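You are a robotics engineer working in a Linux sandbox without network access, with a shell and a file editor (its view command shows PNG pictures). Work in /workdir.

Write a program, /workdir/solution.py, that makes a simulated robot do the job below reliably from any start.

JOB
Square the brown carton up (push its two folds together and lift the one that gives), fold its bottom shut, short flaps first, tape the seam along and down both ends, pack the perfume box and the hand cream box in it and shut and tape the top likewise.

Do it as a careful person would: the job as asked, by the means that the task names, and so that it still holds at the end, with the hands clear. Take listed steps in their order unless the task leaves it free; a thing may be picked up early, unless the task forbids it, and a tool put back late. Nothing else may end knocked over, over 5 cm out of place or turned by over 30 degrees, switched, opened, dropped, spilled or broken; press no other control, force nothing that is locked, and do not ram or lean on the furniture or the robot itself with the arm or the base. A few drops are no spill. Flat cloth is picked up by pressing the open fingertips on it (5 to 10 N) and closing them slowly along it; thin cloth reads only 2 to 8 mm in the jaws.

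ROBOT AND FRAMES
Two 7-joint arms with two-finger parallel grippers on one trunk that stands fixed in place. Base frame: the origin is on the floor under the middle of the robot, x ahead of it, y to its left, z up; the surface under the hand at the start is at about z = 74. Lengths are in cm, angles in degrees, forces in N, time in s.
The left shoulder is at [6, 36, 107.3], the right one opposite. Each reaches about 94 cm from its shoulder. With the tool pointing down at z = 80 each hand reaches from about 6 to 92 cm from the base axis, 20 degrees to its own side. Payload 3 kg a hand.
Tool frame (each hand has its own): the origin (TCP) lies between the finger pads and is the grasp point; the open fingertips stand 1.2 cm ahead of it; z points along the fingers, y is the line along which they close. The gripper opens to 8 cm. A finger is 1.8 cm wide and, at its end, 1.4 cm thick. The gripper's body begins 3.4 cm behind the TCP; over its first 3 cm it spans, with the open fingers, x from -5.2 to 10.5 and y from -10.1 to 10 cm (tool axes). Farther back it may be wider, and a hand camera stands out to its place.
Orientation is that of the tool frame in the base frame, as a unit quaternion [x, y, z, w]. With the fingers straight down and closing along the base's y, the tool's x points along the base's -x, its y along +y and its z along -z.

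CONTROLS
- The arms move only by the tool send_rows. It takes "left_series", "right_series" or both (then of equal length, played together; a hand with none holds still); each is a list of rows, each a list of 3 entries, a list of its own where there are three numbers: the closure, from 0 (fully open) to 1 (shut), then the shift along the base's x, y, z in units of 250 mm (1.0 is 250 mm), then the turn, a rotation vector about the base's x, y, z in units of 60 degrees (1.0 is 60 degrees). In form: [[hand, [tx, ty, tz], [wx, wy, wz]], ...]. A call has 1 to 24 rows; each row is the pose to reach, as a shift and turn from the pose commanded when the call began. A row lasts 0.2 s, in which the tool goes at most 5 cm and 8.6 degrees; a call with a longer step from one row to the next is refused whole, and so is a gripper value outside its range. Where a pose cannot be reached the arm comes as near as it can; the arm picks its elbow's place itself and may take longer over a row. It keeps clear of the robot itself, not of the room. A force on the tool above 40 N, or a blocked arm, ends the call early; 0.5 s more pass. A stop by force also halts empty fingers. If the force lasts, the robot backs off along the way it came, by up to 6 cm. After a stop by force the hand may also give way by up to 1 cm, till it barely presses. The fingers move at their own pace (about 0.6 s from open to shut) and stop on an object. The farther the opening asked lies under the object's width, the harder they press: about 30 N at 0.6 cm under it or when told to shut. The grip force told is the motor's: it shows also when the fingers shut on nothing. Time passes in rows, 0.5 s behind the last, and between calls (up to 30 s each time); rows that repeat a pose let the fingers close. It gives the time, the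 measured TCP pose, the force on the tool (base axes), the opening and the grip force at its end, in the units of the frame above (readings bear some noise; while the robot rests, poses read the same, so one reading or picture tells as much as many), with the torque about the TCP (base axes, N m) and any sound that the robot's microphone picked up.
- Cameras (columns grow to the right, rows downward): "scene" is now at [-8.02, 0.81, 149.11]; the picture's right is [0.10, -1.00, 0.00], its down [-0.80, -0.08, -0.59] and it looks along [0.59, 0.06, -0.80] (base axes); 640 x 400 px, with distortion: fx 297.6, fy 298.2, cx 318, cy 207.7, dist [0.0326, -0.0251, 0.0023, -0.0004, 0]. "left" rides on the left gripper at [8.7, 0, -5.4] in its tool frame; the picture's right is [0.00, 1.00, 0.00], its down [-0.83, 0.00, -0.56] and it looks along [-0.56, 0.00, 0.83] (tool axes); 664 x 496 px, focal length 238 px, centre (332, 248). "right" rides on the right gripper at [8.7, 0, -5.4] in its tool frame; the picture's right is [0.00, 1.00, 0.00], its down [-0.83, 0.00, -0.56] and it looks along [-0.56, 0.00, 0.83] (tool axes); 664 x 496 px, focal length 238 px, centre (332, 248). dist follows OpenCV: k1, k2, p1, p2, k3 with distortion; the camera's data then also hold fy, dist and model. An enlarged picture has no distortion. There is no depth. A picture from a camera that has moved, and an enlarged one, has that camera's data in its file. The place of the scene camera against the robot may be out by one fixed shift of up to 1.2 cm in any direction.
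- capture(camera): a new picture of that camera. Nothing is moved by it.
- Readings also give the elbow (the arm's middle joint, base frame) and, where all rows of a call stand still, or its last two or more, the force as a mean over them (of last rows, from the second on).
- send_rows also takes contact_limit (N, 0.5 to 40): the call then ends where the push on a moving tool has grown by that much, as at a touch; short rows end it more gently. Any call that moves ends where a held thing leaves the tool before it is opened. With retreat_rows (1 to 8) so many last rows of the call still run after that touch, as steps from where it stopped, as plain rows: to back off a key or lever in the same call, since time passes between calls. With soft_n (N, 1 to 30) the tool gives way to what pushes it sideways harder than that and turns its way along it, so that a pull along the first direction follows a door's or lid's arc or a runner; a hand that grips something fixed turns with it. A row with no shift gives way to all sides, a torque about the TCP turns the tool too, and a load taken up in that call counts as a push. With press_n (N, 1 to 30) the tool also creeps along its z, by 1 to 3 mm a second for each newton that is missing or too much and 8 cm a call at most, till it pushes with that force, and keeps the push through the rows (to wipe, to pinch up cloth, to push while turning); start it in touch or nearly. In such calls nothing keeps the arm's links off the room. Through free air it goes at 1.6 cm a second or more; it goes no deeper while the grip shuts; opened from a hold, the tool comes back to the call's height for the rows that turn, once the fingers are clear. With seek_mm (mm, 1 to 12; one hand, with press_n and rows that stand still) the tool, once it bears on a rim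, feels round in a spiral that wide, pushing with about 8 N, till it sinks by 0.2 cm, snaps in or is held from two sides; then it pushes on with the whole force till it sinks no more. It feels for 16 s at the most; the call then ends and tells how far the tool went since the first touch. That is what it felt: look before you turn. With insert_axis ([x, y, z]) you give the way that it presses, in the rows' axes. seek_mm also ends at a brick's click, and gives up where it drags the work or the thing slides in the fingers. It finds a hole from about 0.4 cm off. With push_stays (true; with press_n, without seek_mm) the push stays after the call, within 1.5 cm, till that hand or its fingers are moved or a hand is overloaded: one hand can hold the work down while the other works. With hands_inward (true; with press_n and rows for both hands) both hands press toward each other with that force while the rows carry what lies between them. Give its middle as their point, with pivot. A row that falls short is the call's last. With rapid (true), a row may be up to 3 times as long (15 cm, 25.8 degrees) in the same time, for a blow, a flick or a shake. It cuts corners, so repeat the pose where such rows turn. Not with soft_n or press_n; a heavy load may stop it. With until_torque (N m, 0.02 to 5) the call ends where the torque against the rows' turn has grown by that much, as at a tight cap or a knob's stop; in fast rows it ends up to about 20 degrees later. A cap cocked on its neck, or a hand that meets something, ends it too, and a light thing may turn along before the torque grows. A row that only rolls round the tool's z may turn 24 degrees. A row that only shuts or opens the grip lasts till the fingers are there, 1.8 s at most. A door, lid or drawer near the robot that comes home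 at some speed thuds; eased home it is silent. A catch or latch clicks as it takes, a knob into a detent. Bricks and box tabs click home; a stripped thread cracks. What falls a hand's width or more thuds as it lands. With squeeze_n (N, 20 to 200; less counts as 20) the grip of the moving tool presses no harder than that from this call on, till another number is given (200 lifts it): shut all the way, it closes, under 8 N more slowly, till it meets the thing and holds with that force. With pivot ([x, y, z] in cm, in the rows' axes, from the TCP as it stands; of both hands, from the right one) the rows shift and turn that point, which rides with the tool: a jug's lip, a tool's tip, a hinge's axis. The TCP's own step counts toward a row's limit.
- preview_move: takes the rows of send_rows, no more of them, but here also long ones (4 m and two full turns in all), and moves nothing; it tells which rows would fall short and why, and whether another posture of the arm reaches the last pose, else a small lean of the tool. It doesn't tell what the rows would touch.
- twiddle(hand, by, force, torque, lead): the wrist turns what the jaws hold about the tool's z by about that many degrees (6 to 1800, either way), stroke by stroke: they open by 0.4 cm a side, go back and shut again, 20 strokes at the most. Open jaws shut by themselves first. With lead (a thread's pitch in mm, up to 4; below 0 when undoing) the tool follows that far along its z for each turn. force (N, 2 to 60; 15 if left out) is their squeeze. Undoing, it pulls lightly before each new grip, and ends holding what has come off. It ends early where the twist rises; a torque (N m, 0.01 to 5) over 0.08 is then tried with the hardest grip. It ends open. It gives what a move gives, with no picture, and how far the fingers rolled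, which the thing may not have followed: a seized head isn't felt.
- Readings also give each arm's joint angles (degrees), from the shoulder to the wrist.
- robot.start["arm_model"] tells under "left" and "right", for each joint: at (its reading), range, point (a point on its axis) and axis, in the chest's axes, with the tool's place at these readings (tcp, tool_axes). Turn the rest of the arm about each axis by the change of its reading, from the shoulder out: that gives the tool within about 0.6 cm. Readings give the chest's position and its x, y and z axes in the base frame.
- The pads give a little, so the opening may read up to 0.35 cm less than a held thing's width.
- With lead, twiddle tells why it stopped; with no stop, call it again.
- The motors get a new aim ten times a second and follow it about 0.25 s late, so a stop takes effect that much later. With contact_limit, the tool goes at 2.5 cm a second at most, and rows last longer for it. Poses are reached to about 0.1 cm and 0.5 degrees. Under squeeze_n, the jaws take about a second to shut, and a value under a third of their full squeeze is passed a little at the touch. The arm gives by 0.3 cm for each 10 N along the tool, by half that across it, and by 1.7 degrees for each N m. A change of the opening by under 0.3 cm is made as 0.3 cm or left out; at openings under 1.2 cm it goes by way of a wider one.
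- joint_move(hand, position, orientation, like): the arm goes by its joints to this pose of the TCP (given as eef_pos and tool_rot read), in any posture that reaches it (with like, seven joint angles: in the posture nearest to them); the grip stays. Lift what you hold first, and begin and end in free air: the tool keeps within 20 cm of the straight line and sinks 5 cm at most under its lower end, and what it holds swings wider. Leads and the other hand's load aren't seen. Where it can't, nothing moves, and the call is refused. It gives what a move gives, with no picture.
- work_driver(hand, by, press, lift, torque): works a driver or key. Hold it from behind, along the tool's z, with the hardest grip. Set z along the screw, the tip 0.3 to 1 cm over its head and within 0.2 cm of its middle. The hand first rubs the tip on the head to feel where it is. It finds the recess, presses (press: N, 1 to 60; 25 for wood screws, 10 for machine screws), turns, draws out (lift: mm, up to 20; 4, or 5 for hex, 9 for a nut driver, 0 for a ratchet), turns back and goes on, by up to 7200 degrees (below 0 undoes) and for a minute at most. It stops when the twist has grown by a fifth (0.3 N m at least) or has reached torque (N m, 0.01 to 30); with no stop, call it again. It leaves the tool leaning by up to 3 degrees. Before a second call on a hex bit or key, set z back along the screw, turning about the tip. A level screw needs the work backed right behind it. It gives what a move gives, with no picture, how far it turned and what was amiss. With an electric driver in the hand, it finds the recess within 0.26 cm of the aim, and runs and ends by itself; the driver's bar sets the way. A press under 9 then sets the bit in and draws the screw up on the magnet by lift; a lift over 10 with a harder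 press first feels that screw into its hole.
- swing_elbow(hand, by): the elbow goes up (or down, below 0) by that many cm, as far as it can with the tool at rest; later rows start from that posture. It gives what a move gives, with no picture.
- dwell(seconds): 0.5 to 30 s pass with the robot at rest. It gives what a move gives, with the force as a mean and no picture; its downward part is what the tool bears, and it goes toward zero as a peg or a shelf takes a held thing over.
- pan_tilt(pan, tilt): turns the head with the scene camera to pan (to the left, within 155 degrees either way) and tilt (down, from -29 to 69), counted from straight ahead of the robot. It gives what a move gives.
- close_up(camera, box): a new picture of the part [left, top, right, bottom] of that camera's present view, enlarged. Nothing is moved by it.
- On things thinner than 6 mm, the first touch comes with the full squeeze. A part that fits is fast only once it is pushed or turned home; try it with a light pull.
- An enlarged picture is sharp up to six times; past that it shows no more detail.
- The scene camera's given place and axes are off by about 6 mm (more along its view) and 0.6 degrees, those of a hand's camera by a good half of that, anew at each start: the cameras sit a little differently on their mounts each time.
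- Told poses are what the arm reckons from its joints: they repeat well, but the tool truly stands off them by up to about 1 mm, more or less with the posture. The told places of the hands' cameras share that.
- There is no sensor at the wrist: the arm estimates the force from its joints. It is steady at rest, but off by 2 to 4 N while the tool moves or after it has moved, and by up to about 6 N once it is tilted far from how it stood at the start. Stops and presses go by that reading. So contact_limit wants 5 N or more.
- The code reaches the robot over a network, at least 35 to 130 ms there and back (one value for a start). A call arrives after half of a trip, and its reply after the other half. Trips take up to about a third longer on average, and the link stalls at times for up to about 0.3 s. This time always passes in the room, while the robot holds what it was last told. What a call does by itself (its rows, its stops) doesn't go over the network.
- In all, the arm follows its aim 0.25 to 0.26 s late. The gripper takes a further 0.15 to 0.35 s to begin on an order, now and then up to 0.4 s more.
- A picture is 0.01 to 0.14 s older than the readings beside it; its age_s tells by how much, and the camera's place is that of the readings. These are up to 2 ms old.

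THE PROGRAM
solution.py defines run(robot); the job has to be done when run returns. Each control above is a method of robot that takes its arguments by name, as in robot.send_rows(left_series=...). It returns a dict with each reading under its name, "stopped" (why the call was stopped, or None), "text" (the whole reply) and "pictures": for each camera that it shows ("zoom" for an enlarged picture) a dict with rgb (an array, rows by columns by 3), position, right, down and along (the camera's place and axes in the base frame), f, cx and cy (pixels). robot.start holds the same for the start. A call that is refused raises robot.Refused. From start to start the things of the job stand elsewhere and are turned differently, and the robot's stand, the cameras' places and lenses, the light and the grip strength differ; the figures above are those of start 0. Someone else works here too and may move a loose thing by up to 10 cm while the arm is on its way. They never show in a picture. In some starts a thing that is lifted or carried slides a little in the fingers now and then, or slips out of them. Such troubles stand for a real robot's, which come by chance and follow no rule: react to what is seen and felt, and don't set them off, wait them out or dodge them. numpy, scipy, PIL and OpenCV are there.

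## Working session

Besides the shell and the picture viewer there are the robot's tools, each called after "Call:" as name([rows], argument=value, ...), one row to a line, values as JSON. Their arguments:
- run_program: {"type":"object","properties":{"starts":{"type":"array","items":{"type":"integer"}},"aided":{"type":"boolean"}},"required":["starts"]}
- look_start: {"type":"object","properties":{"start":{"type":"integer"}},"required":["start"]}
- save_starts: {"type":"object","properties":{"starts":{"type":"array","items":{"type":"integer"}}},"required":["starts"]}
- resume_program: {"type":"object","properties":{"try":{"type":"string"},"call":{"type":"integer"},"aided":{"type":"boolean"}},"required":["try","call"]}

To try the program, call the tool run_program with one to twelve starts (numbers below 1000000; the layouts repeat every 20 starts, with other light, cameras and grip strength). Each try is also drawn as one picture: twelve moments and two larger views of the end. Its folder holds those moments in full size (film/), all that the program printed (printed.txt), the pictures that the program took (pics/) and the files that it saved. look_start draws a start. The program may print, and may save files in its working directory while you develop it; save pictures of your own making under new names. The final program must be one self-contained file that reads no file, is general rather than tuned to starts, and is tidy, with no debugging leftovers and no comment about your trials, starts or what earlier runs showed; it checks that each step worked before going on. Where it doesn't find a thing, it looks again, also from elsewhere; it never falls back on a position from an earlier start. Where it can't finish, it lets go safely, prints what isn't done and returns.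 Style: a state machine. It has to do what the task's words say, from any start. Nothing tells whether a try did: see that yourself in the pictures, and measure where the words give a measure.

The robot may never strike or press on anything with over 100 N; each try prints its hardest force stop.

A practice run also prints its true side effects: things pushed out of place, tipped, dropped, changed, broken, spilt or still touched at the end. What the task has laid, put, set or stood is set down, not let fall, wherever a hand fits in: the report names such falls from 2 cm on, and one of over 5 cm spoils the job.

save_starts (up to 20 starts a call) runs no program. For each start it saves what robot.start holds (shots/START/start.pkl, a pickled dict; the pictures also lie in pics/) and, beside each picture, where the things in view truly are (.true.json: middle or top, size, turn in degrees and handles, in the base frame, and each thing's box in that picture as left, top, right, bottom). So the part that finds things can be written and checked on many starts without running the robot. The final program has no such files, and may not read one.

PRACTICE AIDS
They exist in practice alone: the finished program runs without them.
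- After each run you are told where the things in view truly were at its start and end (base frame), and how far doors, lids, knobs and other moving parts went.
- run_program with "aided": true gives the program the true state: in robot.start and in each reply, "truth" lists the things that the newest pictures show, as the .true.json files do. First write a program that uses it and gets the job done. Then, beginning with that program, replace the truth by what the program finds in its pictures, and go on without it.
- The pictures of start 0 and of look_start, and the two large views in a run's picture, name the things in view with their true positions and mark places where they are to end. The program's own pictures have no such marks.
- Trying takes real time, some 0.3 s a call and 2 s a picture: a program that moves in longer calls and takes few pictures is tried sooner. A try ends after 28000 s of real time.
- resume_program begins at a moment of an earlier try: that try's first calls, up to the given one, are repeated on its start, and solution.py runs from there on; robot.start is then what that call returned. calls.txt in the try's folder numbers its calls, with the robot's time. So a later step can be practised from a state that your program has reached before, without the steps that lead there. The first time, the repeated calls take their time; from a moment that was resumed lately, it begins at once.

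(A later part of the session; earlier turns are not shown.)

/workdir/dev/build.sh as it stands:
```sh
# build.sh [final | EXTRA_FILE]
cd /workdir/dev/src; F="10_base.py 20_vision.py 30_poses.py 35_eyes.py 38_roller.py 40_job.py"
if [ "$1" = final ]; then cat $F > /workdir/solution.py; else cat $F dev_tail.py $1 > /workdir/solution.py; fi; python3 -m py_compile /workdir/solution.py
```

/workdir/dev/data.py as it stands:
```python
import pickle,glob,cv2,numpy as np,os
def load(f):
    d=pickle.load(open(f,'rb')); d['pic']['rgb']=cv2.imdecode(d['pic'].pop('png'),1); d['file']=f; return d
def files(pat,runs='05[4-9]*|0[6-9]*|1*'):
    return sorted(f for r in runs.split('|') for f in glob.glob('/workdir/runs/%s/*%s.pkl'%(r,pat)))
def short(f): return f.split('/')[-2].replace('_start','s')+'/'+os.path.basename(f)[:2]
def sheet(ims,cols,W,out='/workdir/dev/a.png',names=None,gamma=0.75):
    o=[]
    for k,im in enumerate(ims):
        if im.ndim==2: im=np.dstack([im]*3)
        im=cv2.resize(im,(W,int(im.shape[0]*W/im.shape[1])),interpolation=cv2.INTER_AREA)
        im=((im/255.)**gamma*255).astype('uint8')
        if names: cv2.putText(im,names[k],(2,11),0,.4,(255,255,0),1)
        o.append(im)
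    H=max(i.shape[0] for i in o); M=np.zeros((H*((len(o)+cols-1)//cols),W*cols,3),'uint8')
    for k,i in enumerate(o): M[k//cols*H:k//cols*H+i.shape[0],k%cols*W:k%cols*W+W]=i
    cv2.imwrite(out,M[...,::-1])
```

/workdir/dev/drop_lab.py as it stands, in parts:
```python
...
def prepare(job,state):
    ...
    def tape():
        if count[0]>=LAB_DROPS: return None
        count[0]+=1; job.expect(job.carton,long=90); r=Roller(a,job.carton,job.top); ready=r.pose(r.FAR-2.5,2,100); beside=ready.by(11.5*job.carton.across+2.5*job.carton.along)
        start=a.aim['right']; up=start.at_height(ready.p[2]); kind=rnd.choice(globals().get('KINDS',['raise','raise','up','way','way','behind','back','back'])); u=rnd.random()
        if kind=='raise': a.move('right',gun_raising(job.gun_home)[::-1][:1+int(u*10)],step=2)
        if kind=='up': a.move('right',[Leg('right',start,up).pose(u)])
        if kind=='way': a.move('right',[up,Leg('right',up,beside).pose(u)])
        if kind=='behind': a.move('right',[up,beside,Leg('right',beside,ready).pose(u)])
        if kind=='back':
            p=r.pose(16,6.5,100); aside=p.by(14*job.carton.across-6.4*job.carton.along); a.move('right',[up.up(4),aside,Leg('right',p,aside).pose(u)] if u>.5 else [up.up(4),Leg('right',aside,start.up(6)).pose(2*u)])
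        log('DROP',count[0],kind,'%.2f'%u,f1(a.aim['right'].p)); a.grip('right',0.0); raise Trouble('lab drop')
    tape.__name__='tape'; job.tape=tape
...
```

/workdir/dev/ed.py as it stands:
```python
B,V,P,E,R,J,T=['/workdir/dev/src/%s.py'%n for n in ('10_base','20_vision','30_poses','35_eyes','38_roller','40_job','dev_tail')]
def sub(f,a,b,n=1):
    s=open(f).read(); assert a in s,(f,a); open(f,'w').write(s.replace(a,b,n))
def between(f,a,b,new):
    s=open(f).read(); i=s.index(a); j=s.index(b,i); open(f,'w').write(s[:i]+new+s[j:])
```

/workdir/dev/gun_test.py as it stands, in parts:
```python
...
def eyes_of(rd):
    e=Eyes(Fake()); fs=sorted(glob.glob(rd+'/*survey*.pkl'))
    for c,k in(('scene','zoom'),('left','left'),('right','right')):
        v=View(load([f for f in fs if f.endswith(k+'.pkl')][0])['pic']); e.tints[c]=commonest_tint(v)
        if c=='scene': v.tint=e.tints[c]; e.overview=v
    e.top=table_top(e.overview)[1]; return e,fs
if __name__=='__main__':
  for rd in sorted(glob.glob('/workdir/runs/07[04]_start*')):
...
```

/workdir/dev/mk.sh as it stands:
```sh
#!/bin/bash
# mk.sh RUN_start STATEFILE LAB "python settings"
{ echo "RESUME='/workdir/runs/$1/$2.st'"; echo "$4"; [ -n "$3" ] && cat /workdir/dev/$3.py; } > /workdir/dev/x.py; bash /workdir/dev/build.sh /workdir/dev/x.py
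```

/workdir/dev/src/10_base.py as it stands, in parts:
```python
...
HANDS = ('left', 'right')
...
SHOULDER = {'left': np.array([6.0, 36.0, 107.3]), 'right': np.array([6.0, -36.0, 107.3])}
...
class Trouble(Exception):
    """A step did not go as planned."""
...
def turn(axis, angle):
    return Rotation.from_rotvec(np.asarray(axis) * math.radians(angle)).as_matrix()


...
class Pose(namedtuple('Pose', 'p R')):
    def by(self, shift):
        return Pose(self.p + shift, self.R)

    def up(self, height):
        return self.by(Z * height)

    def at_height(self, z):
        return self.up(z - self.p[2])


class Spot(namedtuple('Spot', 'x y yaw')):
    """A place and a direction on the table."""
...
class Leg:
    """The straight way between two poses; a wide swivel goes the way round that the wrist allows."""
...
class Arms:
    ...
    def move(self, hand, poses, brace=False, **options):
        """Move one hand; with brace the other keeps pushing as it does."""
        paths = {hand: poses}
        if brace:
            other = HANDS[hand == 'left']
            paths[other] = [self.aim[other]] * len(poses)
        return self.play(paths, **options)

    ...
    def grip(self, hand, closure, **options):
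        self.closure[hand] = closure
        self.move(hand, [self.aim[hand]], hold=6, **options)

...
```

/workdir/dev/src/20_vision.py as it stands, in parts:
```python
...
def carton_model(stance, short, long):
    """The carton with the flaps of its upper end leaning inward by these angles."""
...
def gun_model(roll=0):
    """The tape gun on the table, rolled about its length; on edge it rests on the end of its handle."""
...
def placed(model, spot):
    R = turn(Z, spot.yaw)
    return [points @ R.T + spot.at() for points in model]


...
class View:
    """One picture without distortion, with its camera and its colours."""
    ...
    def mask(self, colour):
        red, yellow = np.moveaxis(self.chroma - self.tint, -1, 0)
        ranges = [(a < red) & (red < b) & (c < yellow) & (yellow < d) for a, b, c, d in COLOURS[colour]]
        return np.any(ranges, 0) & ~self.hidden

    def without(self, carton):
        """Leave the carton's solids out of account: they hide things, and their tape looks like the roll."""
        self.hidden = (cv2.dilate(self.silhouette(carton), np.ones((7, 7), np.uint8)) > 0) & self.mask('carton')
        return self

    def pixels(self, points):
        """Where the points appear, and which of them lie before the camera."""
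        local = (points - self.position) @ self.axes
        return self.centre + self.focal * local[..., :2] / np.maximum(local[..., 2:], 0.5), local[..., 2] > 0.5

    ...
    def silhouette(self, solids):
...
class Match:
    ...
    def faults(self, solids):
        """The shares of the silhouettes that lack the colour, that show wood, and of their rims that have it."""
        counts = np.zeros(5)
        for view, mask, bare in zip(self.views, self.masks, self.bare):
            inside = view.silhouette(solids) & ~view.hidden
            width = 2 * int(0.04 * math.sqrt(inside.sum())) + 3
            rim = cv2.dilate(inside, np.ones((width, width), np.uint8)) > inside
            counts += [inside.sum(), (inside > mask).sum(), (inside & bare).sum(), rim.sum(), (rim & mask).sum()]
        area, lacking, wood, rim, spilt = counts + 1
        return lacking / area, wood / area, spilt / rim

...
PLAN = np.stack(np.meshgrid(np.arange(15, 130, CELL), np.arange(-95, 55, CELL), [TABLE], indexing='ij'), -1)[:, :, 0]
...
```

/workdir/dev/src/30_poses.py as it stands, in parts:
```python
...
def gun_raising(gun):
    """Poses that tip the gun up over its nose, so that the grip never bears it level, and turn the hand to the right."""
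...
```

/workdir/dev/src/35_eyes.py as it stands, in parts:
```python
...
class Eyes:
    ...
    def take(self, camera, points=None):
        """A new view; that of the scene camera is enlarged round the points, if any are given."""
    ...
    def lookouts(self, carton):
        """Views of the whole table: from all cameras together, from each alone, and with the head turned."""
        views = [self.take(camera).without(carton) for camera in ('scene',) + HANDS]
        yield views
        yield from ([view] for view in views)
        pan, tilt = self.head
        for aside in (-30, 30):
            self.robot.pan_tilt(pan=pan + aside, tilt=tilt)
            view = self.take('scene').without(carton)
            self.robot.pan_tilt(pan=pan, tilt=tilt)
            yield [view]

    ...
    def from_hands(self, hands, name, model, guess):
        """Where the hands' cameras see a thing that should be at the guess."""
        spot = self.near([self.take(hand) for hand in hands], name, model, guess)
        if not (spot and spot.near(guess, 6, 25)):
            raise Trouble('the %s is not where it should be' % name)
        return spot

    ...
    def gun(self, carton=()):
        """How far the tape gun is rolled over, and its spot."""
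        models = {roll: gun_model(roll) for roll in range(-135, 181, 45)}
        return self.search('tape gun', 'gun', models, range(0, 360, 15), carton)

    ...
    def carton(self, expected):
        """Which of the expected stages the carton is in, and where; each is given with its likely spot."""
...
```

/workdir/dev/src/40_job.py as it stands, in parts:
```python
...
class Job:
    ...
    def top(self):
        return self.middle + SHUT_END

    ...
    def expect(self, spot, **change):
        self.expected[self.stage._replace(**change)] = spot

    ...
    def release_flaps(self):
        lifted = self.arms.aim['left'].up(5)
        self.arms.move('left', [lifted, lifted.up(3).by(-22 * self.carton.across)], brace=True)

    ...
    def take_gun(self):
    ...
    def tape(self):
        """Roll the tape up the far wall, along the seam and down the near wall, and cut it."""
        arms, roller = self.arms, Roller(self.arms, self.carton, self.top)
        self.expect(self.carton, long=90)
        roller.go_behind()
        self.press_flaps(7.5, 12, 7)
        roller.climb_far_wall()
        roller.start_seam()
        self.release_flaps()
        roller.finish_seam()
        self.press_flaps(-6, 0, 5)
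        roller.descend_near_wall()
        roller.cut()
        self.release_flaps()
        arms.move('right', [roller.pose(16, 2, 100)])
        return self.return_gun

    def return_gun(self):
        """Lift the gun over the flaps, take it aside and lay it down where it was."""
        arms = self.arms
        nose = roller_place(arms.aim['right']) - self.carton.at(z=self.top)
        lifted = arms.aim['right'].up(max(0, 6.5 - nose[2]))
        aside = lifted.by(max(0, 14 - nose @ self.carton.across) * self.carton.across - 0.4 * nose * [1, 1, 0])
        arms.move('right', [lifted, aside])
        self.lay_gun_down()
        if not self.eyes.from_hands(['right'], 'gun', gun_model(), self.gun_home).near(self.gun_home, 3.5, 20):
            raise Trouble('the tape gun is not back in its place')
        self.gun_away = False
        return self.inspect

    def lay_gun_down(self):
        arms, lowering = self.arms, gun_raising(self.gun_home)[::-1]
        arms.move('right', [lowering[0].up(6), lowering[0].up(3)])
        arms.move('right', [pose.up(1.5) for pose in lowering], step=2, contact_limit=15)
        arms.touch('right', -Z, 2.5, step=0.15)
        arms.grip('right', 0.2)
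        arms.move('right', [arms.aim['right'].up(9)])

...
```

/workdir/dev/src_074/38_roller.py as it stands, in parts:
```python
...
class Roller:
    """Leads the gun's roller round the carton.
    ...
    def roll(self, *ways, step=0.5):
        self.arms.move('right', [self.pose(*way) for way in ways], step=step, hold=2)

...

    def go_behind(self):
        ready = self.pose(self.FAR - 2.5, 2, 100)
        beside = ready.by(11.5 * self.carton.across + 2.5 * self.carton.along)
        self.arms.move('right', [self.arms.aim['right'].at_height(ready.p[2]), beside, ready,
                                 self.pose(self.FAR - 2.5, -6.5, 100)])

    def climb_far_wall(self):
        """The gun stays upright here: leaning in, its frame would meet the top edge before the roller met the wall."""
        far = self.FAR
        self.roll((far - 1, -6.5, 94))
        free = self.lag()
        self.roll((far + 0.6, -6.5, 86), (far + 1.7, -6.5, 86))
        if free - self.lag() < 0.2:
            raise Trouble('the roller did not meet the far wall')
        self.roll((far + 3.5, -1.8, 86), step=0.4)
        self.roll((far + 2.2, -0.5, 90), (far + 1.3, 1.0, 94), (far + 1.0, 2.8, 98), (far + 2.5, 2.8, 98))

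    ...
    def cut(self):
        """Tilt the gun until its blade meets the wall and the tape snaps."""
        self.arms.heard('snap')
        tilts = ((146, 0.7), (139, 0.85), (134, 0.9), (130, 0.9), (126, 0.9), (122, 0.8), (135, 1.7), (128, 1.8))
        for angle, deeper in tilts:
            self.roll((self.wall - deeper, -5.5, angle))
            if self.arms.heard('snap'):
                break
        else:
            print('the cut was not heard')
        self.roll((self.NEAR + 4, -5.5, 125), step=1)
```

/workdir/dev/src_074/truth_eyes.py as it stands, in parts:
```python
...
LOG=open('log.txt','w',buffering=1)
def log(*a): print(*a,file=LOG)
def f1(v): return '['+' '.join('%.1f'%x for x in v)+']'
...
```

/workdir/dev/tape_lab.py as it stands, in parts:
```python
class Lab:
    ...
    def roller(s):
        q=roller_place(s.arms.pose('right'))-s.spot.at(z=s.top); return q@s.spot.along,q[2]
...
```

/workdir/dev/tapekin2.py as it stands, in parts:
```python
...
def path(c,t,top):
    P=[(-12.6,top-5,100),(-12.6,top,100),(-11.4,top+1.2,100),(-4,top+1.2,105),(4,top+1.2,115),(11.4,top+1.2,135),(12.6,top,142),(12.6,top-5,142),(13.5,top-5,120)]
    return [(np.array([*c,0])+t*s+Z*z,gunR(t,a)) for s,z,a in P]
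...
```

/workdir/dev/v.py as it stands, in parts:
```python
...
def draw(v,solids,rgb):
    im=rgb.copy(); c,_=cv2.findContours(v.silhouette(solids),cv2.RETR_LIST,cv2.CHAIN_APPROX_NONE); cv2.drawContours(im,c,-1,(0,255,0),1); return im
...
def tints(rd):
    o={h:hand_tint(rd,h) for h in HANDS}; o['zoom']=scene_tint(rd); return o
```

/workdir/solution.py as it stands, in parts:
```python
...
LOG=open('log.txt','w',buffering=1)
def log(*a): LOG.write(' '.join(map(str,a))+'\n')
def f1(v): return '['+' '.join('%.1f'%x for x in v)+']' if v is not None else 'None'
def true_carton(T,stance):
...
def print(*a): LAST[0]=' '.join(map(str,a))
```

```bash
cd /workdir; python3 - <<'E'
exec(open('dev/ed.py').read())
sub(T,"def log(*a): print(*a,file=LOG)","def log(*a): LOG.write(' '.join(map(str,a))+'\\n')")
E
wc -l dev/src/*.py; bash dev/mk.sh 074_start4 S93_take_gun drop_lab "LAB_DROPS=6; SEED=1"; wc -l solution.py
```

```text
  278 dev/src/10_base.py
  236 dev/src/20_vision.py
  294 dev/src/30_poses.py
  156 dev/src/35_eyes.py
   80 dev/src/38_roller.py
  487 dev/src/40_job.py
   87 dev/src/dev_tail.py
   65 dev/src/truth_eyes.py
 1683 total
1647 solution.py
```

Call:
resume_program(try="074_start4", call=93, aided=true)

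```text
start 4: the program ran to its end; ended at 399 s after 119 calls; force stops 1, the hardest at 76 N; side effects: parcel gun on the floor; picture: runs/076_start4/film.png
truly, at the start (base frame, cm): brown carton middle [58.4, -10.5, 74.2], turned 43.0 degrees; perfume box middle [55.7, 18.7, 76.4], turned -45.0 degrees; brown carton inside top [61.3, -13.6, 81.8], turned 43.0 degrees; hand cream box middle [63.8, 27.5, 76.2], turned -40.0 degrees; brown carton left bottom flap middle [61.4, -18.9, 74.8], turned to 0.0 degrees (shut 90.0, open 0.0); brown carton left wall middle [55.8, -12.9, 74.8], turned to 2.0 degrees (shut 90.0, open 0.0); brown carton front bottom flap middle [64.3, -16.8, 74.2], turned to 0.0 degrees (shut 90.0, open 0.0); wooden tray middle [59.8, 23.1, 74.6], turned 47.0 degrees; red tape gun middle [60.7, -45.3, 76.9], turned -4.0 degrees; brown carton left top flap middle [50.2, -6.8, 74.8], turned to 0.0 degrees (shut 90.0, open 0.0); brown carton front top flap middle [52.5, -4.2, 74.2], turned to 0.0 degrees (shut 90.0, open 0.0); brown carton back top flap middle [63.5, 6.0, 75.1], turned to 0.0 degrees (shut 90.0, open 0.0); brown carton back bottom flap middle [75.3, -6.7, 75.1], turned to 0.0 degrees (shut 90.0, open 0.0); brown carton back wall middle [69.4, -0.3, 75.1], turned to 178.0 degrees (shut 90.0, open 0.0)
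truly, at the end (base frame, cm): brown carton middle [50.4, -0.6, 86.4], turned 168.0 degrees; perfume box middle [55.7, 18.7, 76.4], turned -45.0 degrees; brown carton inside top [48.8, -8.1, 90.6], turned 168.0 degrees; hand cream box middle [63.8, 27.5, 76.2], turned -40.0 degrees; brown carton front bottom flap middle [49.8, -3.4, 93.7], turned to 49.8 degrees (shut 90.0, open 0.0); brown carton back bottom flap middle [47.6, -12.7, 93.7], turned to 49.8 degrees (shut 90.0, open 0.0); brown carton back wall middle [47.0, -15.6, 86.4], turned to 90.9 degrees (shut 90.0, open 0.0); brown carton right bottom flap middle [41.5, -6.6, 90.6], turned to 93.0 degrees (shut 90.0, open 0.0); brown carton right wall middle [37.8, -5.8, 86.4], turned to 89.1 degrees (shut 90.0, open 0.0); wooden tray middle [59.8, 23.1, 74.6], turned 47.0 degrees; brown carton left bottom flap middle [55.9, -9.5, 90.7], turned to 92.3 degrees (shut 90.0, open 0.0); brown carton front top flap middle [50.4, -0.6, 77.8], turned to 0.5 degrees (shut 90.0, open 0.0); brown carton back top flap middle [47.0, -15.5, 77.8], turned to 0.8 degrees (shut 90.0, open 0.0); brown carton left wall middle [59.6, -10.4, 86.4], turned to 89.1 degrees (shut 90.0, open 0.0)
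truly, parts that move: brown carton left bottom flap turns from 90 (shut) to 0 (open) degrees: 0 at the start, 0 to 93 on the way, 92.3 at the end; brown carton left wall turns from 90 (shut) to 0 (open) degrees: 2 at the start, 2 to 89.8 on the way, 89.1 at the end; brown carton front bottom flap turns from 90 (shut) to 0 (open) degrees: 0 at the start, 0 to 50.2 on the way, 49.8 at the end; brown carton left top flap turns from 90 (shut) to 0 (open) degrees: 0 at the start, 0 to 0 on the way, 0 at the end; brown carton front top flap turns from 90 (shut) to 0 (open) degrees: 0 at the start, 0 to 0.5 on the way, 0.5 at the end; brown carton back top flap turns from 90 (shut) to 0 (open) degrees: 0 at the start, 0 to 1 on the way, 0.8 at the end; brown carton back bottom flap turns from 90 (shut) to 0 (open) degrees: 0 at the start, 0 to 50.3 on the way, 49.8 at the end; brown carton back wall turns from 90 (shut) to 0 (open) degrees: 178 at the start, 90.2 to 178 on the way, 90.9 at the end
```

```bash
cd /workdir; cat > dev/dl.sh <<'E'
#!/bin/bash
# dl.sh RUN START : drop-lab digest
grep -E "^DROP|^    gun |^    box |route|stroke|WHY|stopped|Traceback|Error|set_carton|flip_gun|^    carton" /workdir/runs/$1_start$2/log.txt | sed -e 's/; the commanded.*//' -e "s/planned.*err/err/" -e 's/ [A-Za-z]*=[-0-9]*//g' | awk '{k=$1" "$6" "$7" "$8; if($1=="carton" && k==last) next; if($1=="carton") last=k; print}' | cut -c1-${3:-170}
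E
bash dev/dl.sh 076 4
```

```text
    gun 0 [61.2 -45.3 356.5] TRUE [60.7, -45.3, 76.9] yaw -4.0 tilt 0 h [[51.2, -46.4, 76.9]] (5.0s)
DROP 1 up 0.57 [57.2 -46.7 105.2]
    carton ('bottom up', 92, 50) [52.6 -12.8 206.5] err(al 0.10 ac -0.09 yaw 0.8) (0.3s)
    gun 135 [100.0 -84.0 202.0] TRUE [56.4, -29.8, 76.9] yaw -129.0 tilt 0 h [[61.0, -21.5, 76.9]] (7.6s)
  WHY fetch_gun: the right hand has no room there
    carton ('bottom up', 92, 50) [52.6 -12.8 206.2] err(al 0.10 ac -0.09 yaw 0.5) (0.1s)
    gun 0 [56.6 -29.6 231.5] TRUE [56.4, -29.8, 76.9] yaw -129.0 tilt 0 h [[61.0, -21.5, 76.9]] (4.6s)
    route 10: 57,-30,232 61,-39,267 61,-45,312 61,-45,357 61,-45,357 (0.5s)
    stroke 10 cam 170..-64 lean -0 (0.2s)
    carton ('bottom up', 92, 50) [52.8 -12.6 205.8] err(al -0.18 ac -0.23 yaw 0.0) (0.1s)
    gun 0 [61.9 -45.4 342.5] TRUE [61.4, -45.2, 76.9] yaw -19.0 tilt 0 h [[52.0, -43.8, 76.9]] (4.3s)
    gun 0 [61.8 -45.3 341.8] TRUE [61.4, -45.2, 76.9] yaw -19.0 tilt 0 h [[52.0, -43.8, 76.9]] (4.4s)
DROP 2 raise 0.26 [57.2 -46.7 95.6]
    carton ('bottom up', 92, 50) [52.4 -11.0 198.2] err(al -0.10 ac -0.18 yaw -0.7) (0.3s)
    gun 0 [51.2 -39.0 265.0] TRUE [51.0, -39.0, 76.9] yaw -95.0 tilt 0 h [[50.1, -29.5, 76.9]] (4.6s)
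    route 7: 51,-39,265 61,-45,312 61,-45,357 61,-45,357 (0.4s)
    stroke 7 cam 110..-158 lean -0 (0.2s)
    carton ('bottom up', 92, 50) [52.4 -11.0 198.8] err(al -0.10 ac -0.18 yaw -0.2) (0.1s)
    gun 0 [61.4 -45.7 357.0] TRUE [61.1, -45.6, 76.9] yaw -3.0 tilt 0 h [[51.6, -46.9, 76.9]] (4.0s)
    gun 0 [61.3 -45.6 -3.0] TRUE [61.1, -45.6, 76.9] yaw -3.0 tilt 0 h [[51.6, -46.9, 76.9]] (4.3s)
DROP 3 back 0.76 [45.5 -24.5 116.1]
   #179 send_rows ['heard: thud'] stopped in row 1 (right hand): the force on the tool passed its limit at 76 N (the readings are from after the stop)
  WHY tape: stopped in row 1 (right hand): the force on the tool passed its limit at 76 N (the readings are from after the stop)
    carton ('bottom up', 92, 50) [48.7 -7.9 168.0] err(al 0.05 ac -0.16 yaw -0.1) (0.3s)
    gun 135 [100.0 -82.1 191.2] TRUE None (8.2s)
  WHY fetch_gun: the right hand has no room there
    carton ('bottom up', 92, 50) [48.8 -7.9 167.5] err(al -0.07 ac -0.18 yaw -0.6) (0.1s)
    gun -90 [102.3 -83.8 179.5] TRUE None (8.6s)
  WHY fetch_gun: the right hand has no room there
    gun 135 [99.2 -82.1 195.5] TRUE None (8.2s)
  WHY fetch_gun: the right hand has no room there
```

```bash
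cd /workdir; ls runs/076_start4/*fetch_gun*.pkl | head -4; python3 - <<'E'
exec(open('/workdir/dev/gun_test.py').read().split("if __name__")[0])
e,_=eyes_of('/workdir/runs/074_start4'); fs=sorted(glob.glob('/workdir/runs/076_start4/*fetch_gun*.pkl'))[:3]
ims=[]
for f in fs:
    d=load(f); c=f.split('_')[-1][:-4]; v=View(d['pic'],e.tints['scene' if c=='zoom' else c]); im=d['pic']['rgb'].copy(); im=draw(v,[PLAN[e.top][::7]],im); im[v.mask('gun')]=(255,0,255); ims.append(im)
sheet(ims,3,420); p=PLAN[e.top]; print(p.min(0),p.max(0))
E
```

```text
runs/076_start4/112_fetch_gun_zoom.pkl
runs/076_start4/113_fetch_gun_left.pkl
runs/076_start4/114_fetch_gun_right.pkl
runs/076_start4/123_fetch_gun_zoom.pklTraceback (most recent call last):
  File "<stdin>", line 5, in <module>
NameError: name 'draw' is not defined
```

View /workdir/dev/a.png

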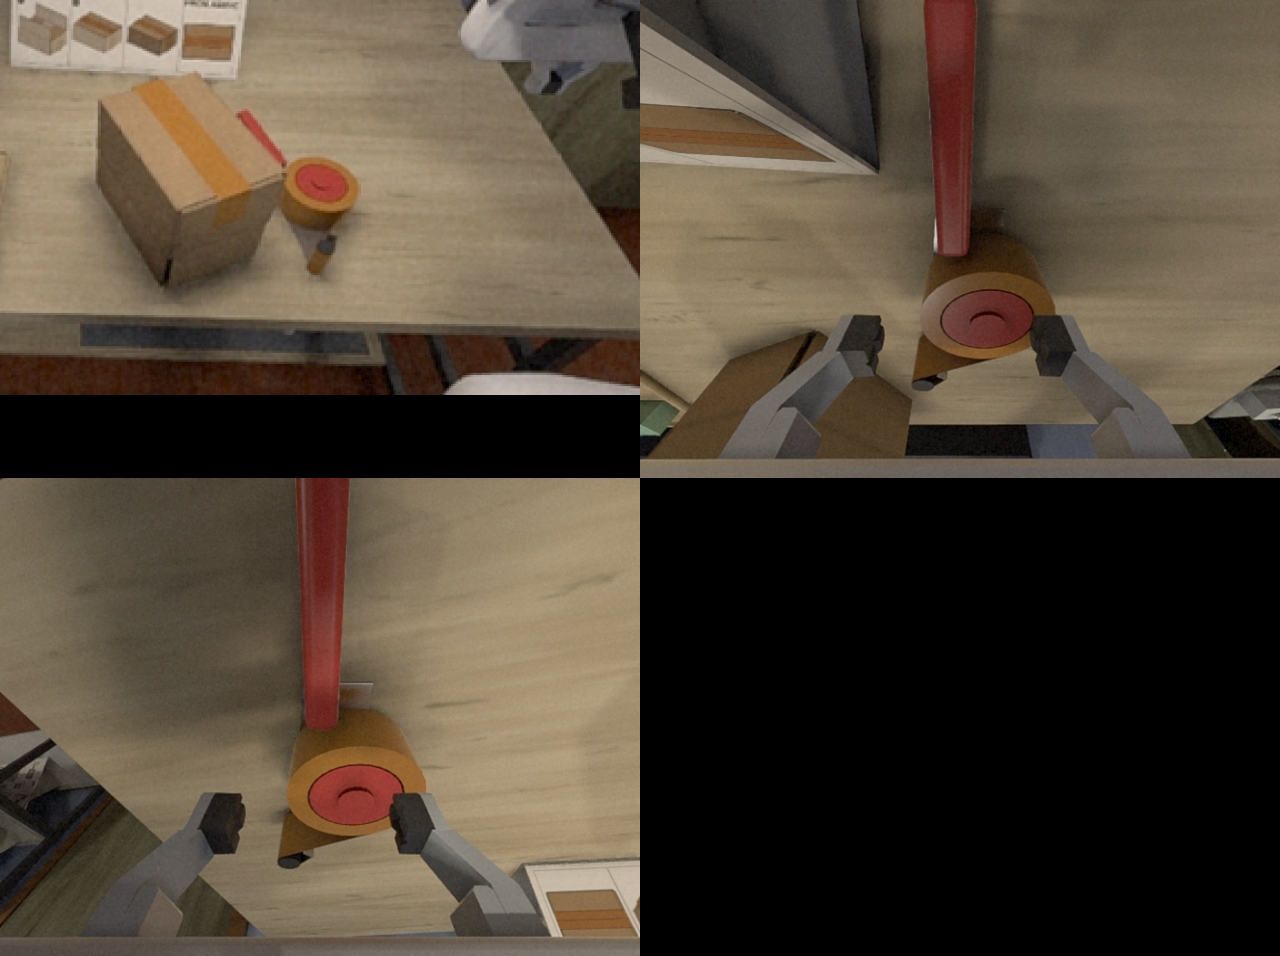

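```bash
cd /workdir; cat >> dev/data.py <<'E'
def draw(v,solids,rgb,col=(0,255,0)):
    im=rgb.copy(); c,_=cv2.findContours(v.silhouette(solids),cv2.RETR_LIST,cv2.CHAIN_APPROX_NONE); cv2.drawContours(im,c,-1,col,1); return im
E
python3 - <<'E' && echo ok
exec(open('/workdir/dev/gun_test.py').read().split("if __name__")[0])
e,_=eyes_of('/workdir/runs/074_start4'); fs=sorted(glob.glob('/workdir/runs/076_start4/*fetch_gun*.pkl'))[:3]
ims=[]
for f in fs:
    d=load(f); c=f.split('_')[-1][:-4]; v=View(d['pic'],e.tints['scene' if c=='zoom' else c]); im=d['pic']['rgb'].copy(); im=draw(v,[PLAN[e.top][::7]],im); im[v.mask('gun')]=(255,0,255); ims.append(im)
sheet(ims,3,420); p=PLAN[e.top]; print(p.min(0),p.max(0))
E
```

```text
[ 39.  -85.5  74. ] [121.5  41.5  74. ]
ok
```

View /workdir/dev/a.png

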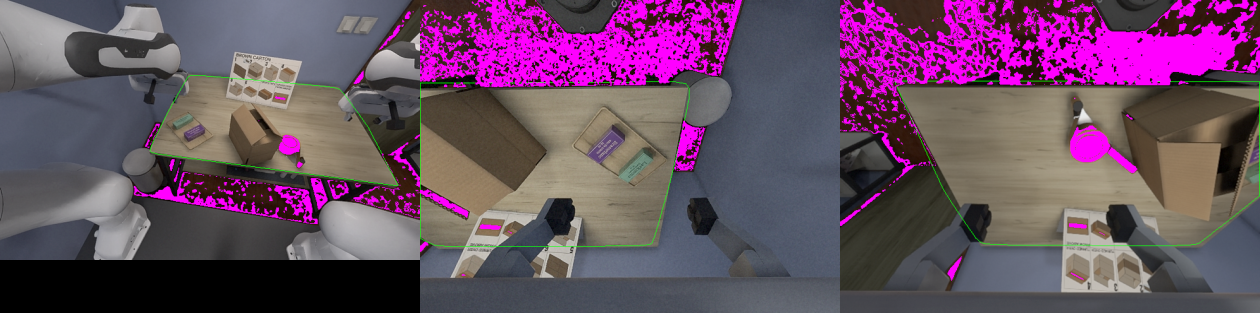

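```bash
cd /workdir; python3 - <<'E'
exec(open('dev/ed.py').read())
between(V,'    def without(self, carton):','    def pixels(self','''    def only_on(self, table, carton):
        """Leave out of account what may look like the gun: the floor round the table, and the carton."""
        covered = cv2.dilate(self.silhouette(carton), np.ones((7, 7), np.uint8)) > 0
        self.hidden = covered & self.mask('carton') | (self.silhouette([table]) == 0) & self.mask('gun')
        return self

''')
sub(V,'''            inside = view.silhouette(solids) & ~view.hidden
            width = 2 * int(0.04 * math.sqrt(inside.sum())) + 3
            rim = cv2.dilate(inside, np.ones((width, width), np.uint8)) > inside
            counts += [inside.sum(), (inside > mask).sum(), (inside & bare).sum(), rim.sum(), (rim & mask).sum()]''',
'''            inside = view.silhouette(solids)
            width = 2 * int(0.04 * math.sqrt(inside.sum())) + 3
            rim = cv2.dilate(inside, np.ones((width, width), np.uint8)) > inside
            excused = 0.8 * (inside & view.hidden).sum()
            counts += [inside.sum() - excused, (inside > mask).sum() - excused, (inside & bare).sum(),
                       rim.sum(), (rim & mask).sum()]''')
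sub(E,'''        views = [self.take(camera).without(carton) for camera in ('scene',) + HANDS]''',
'''        table = PLAN[cv2.erode(self.top.astype(np.uint8), np.ones((7, 19))) > 0][::7]
        views = [self.take(camera).only_on(table, carton) for camera in ('scene',) + HANDS]''')
sub(E,".without(carton)",".only_on(table, carton)")
between(R,'    def go_behind(self):','    def climb_far_wall','''    def go_behind(self):
        """Carry the gun low over the table, round the carton's far corner and behind its far wall."""
        def beside(along, across):
            return self.pose(self.FAR - along, -6.5, 100).by(across * self.carton.across)
        self.arms.move('right', [beside(-1.5, 15).at_height(self.arms.aim['right'].p[2]),
                                 beside(0, 12.5), beside(1.6, 10.5), beside(2.5, 0)])

''')
sub(R,'''        self.roll((self.NEAR + 4, -5.5, 125), step=1)
''','''        self.roll((self.NEAR + 2.5, -5.5, 125), step=1)

    def go_aside(self):
        pose = self.pose(self.NEAR + 2.5, -5.5, 125).by(12 * self.carton.across)
        self.arms.move('right', [pose, pose.by(4 * (self.carton.across - self.carton.along))], brace=True)
''')
sub(J,'''        roller.cut()
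        self.release_flaps()
        arms.move('right', [roller.pose(16, 2, 100)])
        return self.return_gun
''','''        roller.cut()
        roller.go_aside()
        return self.return_gun
''')
sub(J,"        arms, roller = self.arms, Roller(self.arms, self.carton, self.top)","        roller = Roller(self.arms, self.carton, self.top)")
between(J,'    def return_gun(self):','        if not self.eyes.from_hands([\'right\'], \'gun\', gun_model(), self.gun_home)','''    def return_gun(self):
        self.lay_gun_down()
        self.release_flaps()
''')
sub(J,'''        arms, lowering = self.arms, gun_raising(self.gun_home)[::-1]
        arms.move('right', [lowering[0].up(6), lowering[0].up(3)])''','''        arms, lowering = self.arms, gun_raising(self.gun_home)[::-1]
        arms.move('right', [lowering[0].up(2.5)])''')
E
python3 - <<'E'
exec(open('/workdir/dev/gun_test.py').read().split("if __name__")[0])
for f in ('38_roller',): exec(open('/workdir/dev/src/%s.py'%f).read())
e,_=eyes_of('/workdir/runs/074_start4'); fs=sorted(glob.glob('/workdir/runs/076_start4/*fetch_gun*.pkl'))
class Rb:
    def pan_tilt(s,**k): pass
e.robot=Rb()
for i,car in((0,(52.6,-12.8,206.5)),(len(fs)-3,(48.8,-7.9,167.5))):
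    D={f.split('_')[-1][:-4].replace('zoom','scene'):load(f) for f in fs[i:i+3]}; print([d['call'] for d in D.values()],list(D))
    e.take=lambda c,points=None:View(D[c]['pic'],e.tints[c]); t0=time.time()
    try: s=e.gun(placed(carton_model('bottom up',92,50),Spot(*car))); print(s.kind,np.round(s.spot,1),time.time()-t0)
    except Trouble as t: print(t,time.time()-t0)
# reach of the new waypoints
def wr(pose):
    arm=pose.p-20.7*pose.R[:,2]-SHOULDER['right']; al=arm@pose.R[:,2]; return math.hypot(al,math.sqrt(arm@arm-al**2)-8.8)
for x in(53,56,59,61):
  for y in(-9,-15):
    c=Spot(x,y,np.interp(x,[53,65],[205,192]))
    for top in(84,91.35):
        r=Roller(None,c,top); b=lambda a,k,h=-6.5:r.pose(r.FAR-a,h,100).by(k*c.across)
        print(x,y,top,np.round([wr(p) for p in(b(-1.5,15),b(0,12.5),b(1.6,10.5),b(2.5,0),b(0,11.5,2))],1),end=' | ')
    print()
E
```

```text
[112, 113, 114] ['scene', 'left', 'right']
0 [ 56.4 -29.9 231.5] 4.321985244750977
[210, 211, 212] ['scene', 'left', 'right']
the tape gun is nowhere to be seen 11.227028131484985
53 -9 84 [65.4 65.6 66.2 63.6 64.3] | 53 -9 91.35 [64.6 64.8 65.4 62.8 64.4] | 
53 -15 84 [66.1 66.  66.4 62.8 64.7] | 53 -15 91.35 [65.3 65.2 65.6 62.  64.7] | 
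56 -9 84 [66.7 67.  67.7 65.5 65.8] | 56 -9 91.35 [65.9 66.2 66.9 64.7 65.8] | 
56 -15 84 [67.4 67.4 67.9 64.8 66.2] | 56 -15 91.35 [66.7 66.7 67.2 64.  66.2] | 
59 -9 84 [67.9 68.3 69.1 67.3 67.1] | 59 -9 91.35 [67.1 67.6 68.4 66.6 67.2] | 
59 -15 84 [68.7 68.8 69.4 66.7 67.6] | 59 -15 91.35 [67.9 68.1 68.7 66.  67.7] | 
61 -9 84 [68.6 69.2 70.  68.6 68. ] | 61 -9 91.35 [67.9 68.4 69.3 67.8 68.1] | 
61 -15 84 [69.5 69.7 70.4 68.  68.6] | 61 -15 91.35 [68.7 69.  69.7 67.3 68.6] | 
```

```bash
cd /workdir; python3 - <<'E'
exec(open('dev/ed.py').read())
sub(R,"self.carton.along))], brace=True)","self.carton.along))])")
f='dev/drop_lab.py'
between(f,"        count[0]+=1;","        log('DROP'","""        count[0]+=1; job.expect(job.carton,long=90); r=Roller(a,job.carton,job.top); c=job.carton; start=a.aim['right']
        b=lambda al,k:r.pose(r.FAR-al,-6.5,100).by(k*c.across); cut=r.pose(r.NEAR+2.5,-5.5,125); p=cut.by(12*c.across)
        kind=rnd.choice(globals().get('KINDS',['raise','raise','way','way','back'])); u=rnd.random()
        ways={'raise':gun_raising(job.gun_home)[::-1][:12],'way':[start,b(-1.5,15).at_height(start.p[2]),b(0,12.5),b(1.6,10.5),b(2.5,0)],'back':[start,start.up(2.5),p.by(4*(c.across-c.along)),p,cut]}[kind]
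        k=u*(len(ways)-1); a.move('right',ways[1:int(k)+1]+[Leg('right',ways[int(k)],ways[int(k)+1]).pose(k%1)])
""")
sub(f,"a.grip('right',0.0); raise Trouble('lab drop')","a.closure['right']=0.0\n        with suppress(Trouble): a.move('right',[a.aim['right']],hold=3)\n        raise Trouble('lab drop')")
E
bash dev/mk.sh 074_start4 S93_take_gun drop_lab "LAB_DROPS=8; SEED=2"
```

```text
(no output)
```

Call:
resume_program(try="074_start4", call=93, aided=true)

```text
start 4: the program ran to its end; ended at 435 s after 128 calls; force stops 0; side effects: none; picture: runs/077_start4/film.png
truly, at the start (base frame, cm): brown carton middle [58.4, -10.5, 74.2], turned 43.0 degrees; perfume box middle [55.7, 18.7, 76.4], turned -45.0 degrees; brown carton inside top [61.3, -13.6, 81.8], turned 43.0 degrees; hand cream box middle [63.8, 27.5, 76.2], turned -40.0 degrees; brown carton left bottom flap middle [61.4, -18.9, 74.8], turned to 0.0 degrees (shut 90.0, open 0.0); brown carton left wall middle [55.8, -12.9, 74.8], turned to 2.0 degrees (shut 90.0, open 0.0); brown carton front bottom flap middle [64.3, -16.8, 74.2], turned to 0.0 degrees (shut 90.0, open 0.0); wooden tray middle [59.8, 23.1, 74.6], turned 47.0 degrees; red tape gun middle [60.7, -45.3, 76.9], turned -4.0 degrees; brown carton left top flap middle [50.2, -6.8, 74.8], turned to 0.0 degrees (shut 90.0, open 0.0); brown carton front top flap middle [52.5, -4.2, 74.2], turned to 0.0 degrees (shut 90.0, open 0.0); brown carton back top flap middle [63.5, 6.0, 75.1], turned to 0.0 degrees (shut 90.0, open 0.0); brown carton back bottom flap middle [75.3, -6.7, 75.1], turned to 0.0 degrees (shut 90.0, open 0.0); brown carton back wall middle [69.4, -0.3, 75.1], turned to 178.0 degrees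 (shut 90.0, open 0.0)
truly, at the end (base frame, cm): brown carton middle [49.0, -6.4, 86.4], turned -159.0 degrees; perfume box middle [55.7, 18.7, 76.4], turned -45.0 degrees; brown carton inside top [51.8, -13.5, 90.6], turned -159.0 degrees; hand cream box middle [63.8, 27.5, 76.2], turned -40.0 degrees; brown carton back bottom flap middle [52.9, -18.2, 93.7], turned to 50.2 degrees (shut 90.0, open 0.0); brown carton right bottom flap middle [44.7, -16.5, 90.6], turned to 93.6 degrees (shut 90.0, open 0.0); brown carton back wall middle [54.0, -20.9, 86.4], turned to 92.6 degrees (shut 90.0, open 0.0); brown carton right wall middle [41.1, -17.7, 86.4], turned to 87.4 degrees (shut 90.0, open 0.0); brown carton front bottom flap middle [50.1, -9.1, 93.7], turned to 50.1 degrees (shut 90.0, open 0.0); wooden tray middle [59.8, 23.1, 74.6], turned 47.0 degrees; brown carton right top flap middle [41.1, -17.7, 78.2], turned to -0.0 degrees (shut 90.0, open 0.0); brown carton back top flap middle [53.9, -20.9, 77.8], turned to 0.9 degrees (shut 90.0, open 0.0); brown carton left bottom flap middle [58.3, -10.8, 90.6], turned to 92.9 degrees (shut 90.0, open 0.0)
truly, parts that move: brown carton left bottom flap turns from 90 (shut) to 0 (open) degrees: 0 at the start, 0 to 93 on the way, 92.9 at the end; brown carton left wall turns from 90 (shut) to 0 (open) degrees: 2 at the start, 2 to 89.8 on the way, 87.4 at the end; brown carton front bottom flap turns from 90 (shut) to 0 (open) degrees: 0 at the start, 0 to 50.2 on the way, 50.1 at the end; brown carton left top flap turns from 90 (shut) to 0 (open) degrees: 0 at the start, 0 to 1.5 on the way, 1.5 at the end; brown carton front top flap turns from 90 (shut) to 0 (open) degrees: 0 at the start, 0 to 0.4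 on the way, 0.4 at the end; brown carton back top flap turns from 90 (shut) to 0 (open) degrees: 0 at the start, 0 to 0.9 on the way, 0.9 at the end; brown carton back bottom flap turns from 90 (shut) to 0 (open) degrees: 0 at the start, 0 to 50.3 on the way, 50.2 at the end; brown carton back wall turns from 90 (shut) to 0 (open) degrees: 178 at the start, 90.2 to 178 on the way, 92.6 at the end
```

```bash
cd /workdir; bash dev/dl.sh 077 4
```

```text
    gun 0 [61.1 -45.3 356.5] TRUE [60.7, -45.3, 76.9] yaw -4.0 tilt 0 h [[51.2, -46.4, 76.9]] (3.9s)
DROP 1 raise 0.09 [57.2 -46.7 96.2]
    carton ('bottom up', 92, 50) [53.1 -12.9 204.2] err(al -0.24 ac -0.14 yaw -0.3) (0.4s)
    gun 0 [54.6 -32.2 233.0] TRUE [54.4, -32.1, 76.9] yaw -127.0 tilt 0 h [[58.7, -23.6, 76.9]] (7.0s)
    route 9: 55,-32,233 61,-42,282 61,-45,327 61,-45,357 (0.7s)
    stroke 9 cam 155..-81 lean -0 (0.3s)
    carton ('bottom up', 92, 50) [53.1 -12.9 204.0] err(al -0.24 ac -0.14 yaw -0.6) (0.2s)
    gun 0 [61.1 -45.4 341.8] TRUE [60.9, -45.4, 76.9] yaw -20.0 tilt 0 h [[51.5, -43.9, 76.9]] (5.5s)
    gun 0 [61.3 -45.5 341.0] TRUE [60.9, -45.4, 76.9] yaw -20.0 tilt 0 h [[51.5, -43.9, 76.9]] (5.5s)
DROP 2 way 0.84 [69.3 -12.9 103.1]
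    carton ('bottom up', 92, 50) [51.6 -13.5 199.8] err(al -0.11 ac -0.12 yaw 0.7) (0.5s)
  WHY fetch_gun: the tape gun is nowhere to be seen
    carton ('bottom up', 92, 50) [51.6 -13.5 200.2] err(al -0.11 ac -0.12 yaw 1.2) (0.2s)
  WHY fetch_gun: the tape gun is nowhere to be seen
    carton ('bottom up', 92, 50) [51.6 -13.5 199.8] err(al -0.17 ac -0.10 yaw 0.7) (0.2s)
  WHY fetch_gun: the tape gun is nowhere to be seen
    carton ('bottom up', 92, 50) [51.5 -13.5 200.2] err(al -0.05 ac -0.14 yaw 1.2) (0.2s)
  WHY fetch_gun: the tape gun is nowhere to be seen
    carton ('bottom up', 92, 50) [51.7 -13.6 199.5] err(al -0.21 ac -0.02 yaw 0.5) (0.2s)
  WHY fetch_gun: the tape gun is nowhere to be seen
```

```bash
cd /workdir; cat > dev/show3.py <<'E'
exec(open('/workdir/dev/gun_test.py').read().split("if __name__")[0])
def triple(rd,state,k):
    fs=sorted(glob.glob(rd+'/*%s*.pkl'%state),key=lambda f:int(os.path.basename(f).split('_')[0])); L=[i for i,f in enumerate(fs) if f.endswith('left.pkl')][k]
    return {f.split('_')[-1][:-4].replace('zoom','scene'):load(f) for f in fs[L-1:L+2]}
if __name__=='__main__':
    D=triple('/workdir/runs/'+sys.argv[1],sys.argv[2],int(sys.argv[3])); s=D['scene']['pic']['rgb']
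    sheet([s[80:320,190:510]]+[D[h]['pic']['rgb'] for h in HANDS],3,480)
    for d in D.values(): print(d['call'],{n:(t['centre'],t['yaw'],t.get('tilt'),t.get('handles')) for n,t in d['truth'].items() if 'carton' not in n and 'tray' not in n})
E
python3 dev/show3.py 077_start4 fetch_gun -1
```

```text
213 {'perfume box': ([55.7, 18.7, 76.4], -45.0, 0, None), 'hand cream box': ([63.8, 27.5, 76.2], -40.0, 0, None)}
214 {'perfume box': ([55.7, 18.7, 76.4], -45.0, 0, None), 'hand cream box': ([63.8, 27.5, 76.2], -40.0, 0, None)}
215 {'perfume box': ([55.7, 18.7, 76.4], -45.0, 0, None), 'hand cream box': ([63.8, 27.5, 76.2], -40.0, 0, None)}
```

View /workdir/dev/a.png

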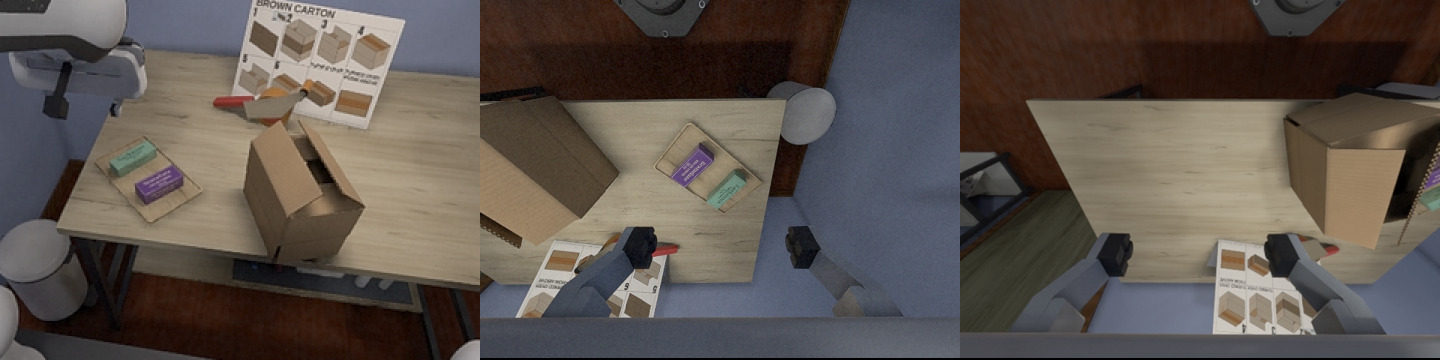

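```bash
cd /workdir; cat > dev/plate_lab.py <<'E'

def prepare(job,state):
    def look():
        job.take_gun(); a=job.arms; p=a.aim['right']; p=Pose(np.array([52,-42,112.]),turn(Z,-60)@p.R); a.move('right',[a.aim['right'].at_height(112),p]); 
        p=a.pose('right'); pickle.dump(tuple(p),open('pose.pk','wb')); job.eyes.take('scene',np.array([p.p+[0,0,12],p.p-[0,0,20]]))
    return look
E
bash dev/mk.sh 074_start4 S93_take_gun plate_lab ""; python3 - <<'E'
import json,glob
for f in glob.glob('/workdir/shots/4/pics/*scene*.true.json'):
    d=json.load(open(f)); print([ (t['name']) for t in (d if isinstance(d,list) else d['things']) if 'carton' not in t['name']])
E
```

```text
['perfume box', 'hand cream box', 'wooden tray', 'red tape gun']
```

Call:
resume_program(try="074_start4", call=93)

```text
start 4: the program ran to its end; ended at 218 s after 10 calls; force stops 0; side effects: parcel gun is still touched; picture: runs/078_start4/film.png
truly, at the start (base frame, cm): brown carton middle [58.4, -10.5, 74.2], turned 43.0 degrees; perfume box middle [55.7, 18.7, 76.4], turned -45.0 degrees; brown carton inside top [61.3, -13.6, 81.8], turned 43.0 degrees; hand cream box middle [63.8, 27.5, 76.2], turned -40.0 degrees; brown carton left bottom flap middle [61.4, -18.9, 74.8], turned to 0.0 degrees (shut 90.0, open 0.0); brown carton left wall middle [55.8, -12.9, 74.8], turned to 2.0 degrees (shut 90.0, open 0.0); brown carton front bottom flap middle [64.3, -16.8, 74.2], turned to 0.0 degrees (shut 90.0, open 0.0); wooden tray middle [59.8, 23.1, 74.6], turned 47.0 degrees; red tape gun middle [60.7, -45.3, 76.9], turned -4.0 degrees; brown carton left top flap middle [50.2, -6.8, 74.8], turned to 0.0 degrees (shut 90.0, open 0.0); brown carton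 front top flap middle [52.5, -4.2, 74.2], turned to 0.0 degrees (shut 90.0, open 0.0); brown carton back top flap middle [63.5, 6.0, 75.1], turned to 0.0 degrees (shut 90.0, open 0.0); brown carton back bottom flap middle [75.3, -6.7, 75.1], turned to 0.0 degrees (shut 90.0, open 0.0); brown carton back wall middle [69.4, -0.3, 75.1], turned to 178.0 degrees (shut 90.0, open 0.0)
truly, at the end (base frame, cm): brown carton middle [49.7, -6.2, 86.4], turned -155.0 degrees; perfume box middle [55.7, 18.7, 76.4], turned -45.0 degrees; brown carton inside top [53.0, -13.2, 90.6], turned -155.0 degrees; hand cream box middle [63.8, 27.5, 76.2], turned -40.0 degrees; red tape gun middle [52.4, -43.8, 108.7], turned -151.0 degrees; brown carton back bottom flap middle [54.9, -17.5, 93.7], turned to 50.3 degrees (shut 90.0, open 0.0); brown carton back wall middle [56.1, -20.2, 86.4], turned to 90.2 degrees (shut 90.0, open 0.0); brown carton right bottom flap middle [46.2, -16.3, 90.6], turned to 93.7 degrees (shut 90.0, open 0.0); brown carton right wall middle [42.8, -17.9, 86.4], turned to 89.8 degrees (shut 90.0, open 0.0); brown carton front bottom flap middle [51.0, -8.9, 93.7], turned to 50.2 degrees (shut 90.0, open 0.0); brown carton left bottom flap middle [59.6, -10.1, 90.6], turned to 93.0 degrees (shut 90.0, open 0.0); wooden tray middle [59.8, 23.1, 74.6], turned 47.0 degrees; brown carton back top flap middle [56.1, -20.1, 77.8], turned to 0.8 degrees (shut 90.0, open 0.0); brown carton right top flap middle [42.8, -17.9, 78.2], turned to -0.0 degrees (shut 90.0, open 0.0); brown carton left wall middle [63.1, -8.5, 86.4], turned to 89.8 degrees (shut 90.0, open 0.0)
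truly, parts that move: brown carton left bottom flap turns from 90 (shut) to 0 (open) degrees: 0 at the start, 0 to 93 on the way, 93 at the end; brown carton left wall turns from 90 (shut) to 0 (open) degrees: 2 at the start, 2 to 89.8 on the way, 89.8 at the end; brown carton front bottom flap turns from 90 (shut) to 0 (open) degrees: 0 at the start, 0 to 50.2 on the way, 50.2 at the end; brown carton left top flap turns from 90 (shut) to 0 (open) degrees: 0 at the start, 0 to 0 on the way, 0 at the end; brown carton front top flap turns from 90 (shut) to 0 (open) degrees: 0 at the start, 0 to 0 on the way, 0 at the end; brown carton back top flap turns from 90 (shut) to 0 (open) degrees: 0 at the start, 0 to 0.8 on the way, 0.8 at the end; brown carton back bottom flap turns from 90 (shut) to 0 (open) degrees: 0 at the start, 0 to 50.3 on the way, 50.3 at the end; brown carton back wall turns from 90 (shut) to 0 (open) degrees: 178 at the start, 90.2 to 178 on the way, 90.2 at the end
```

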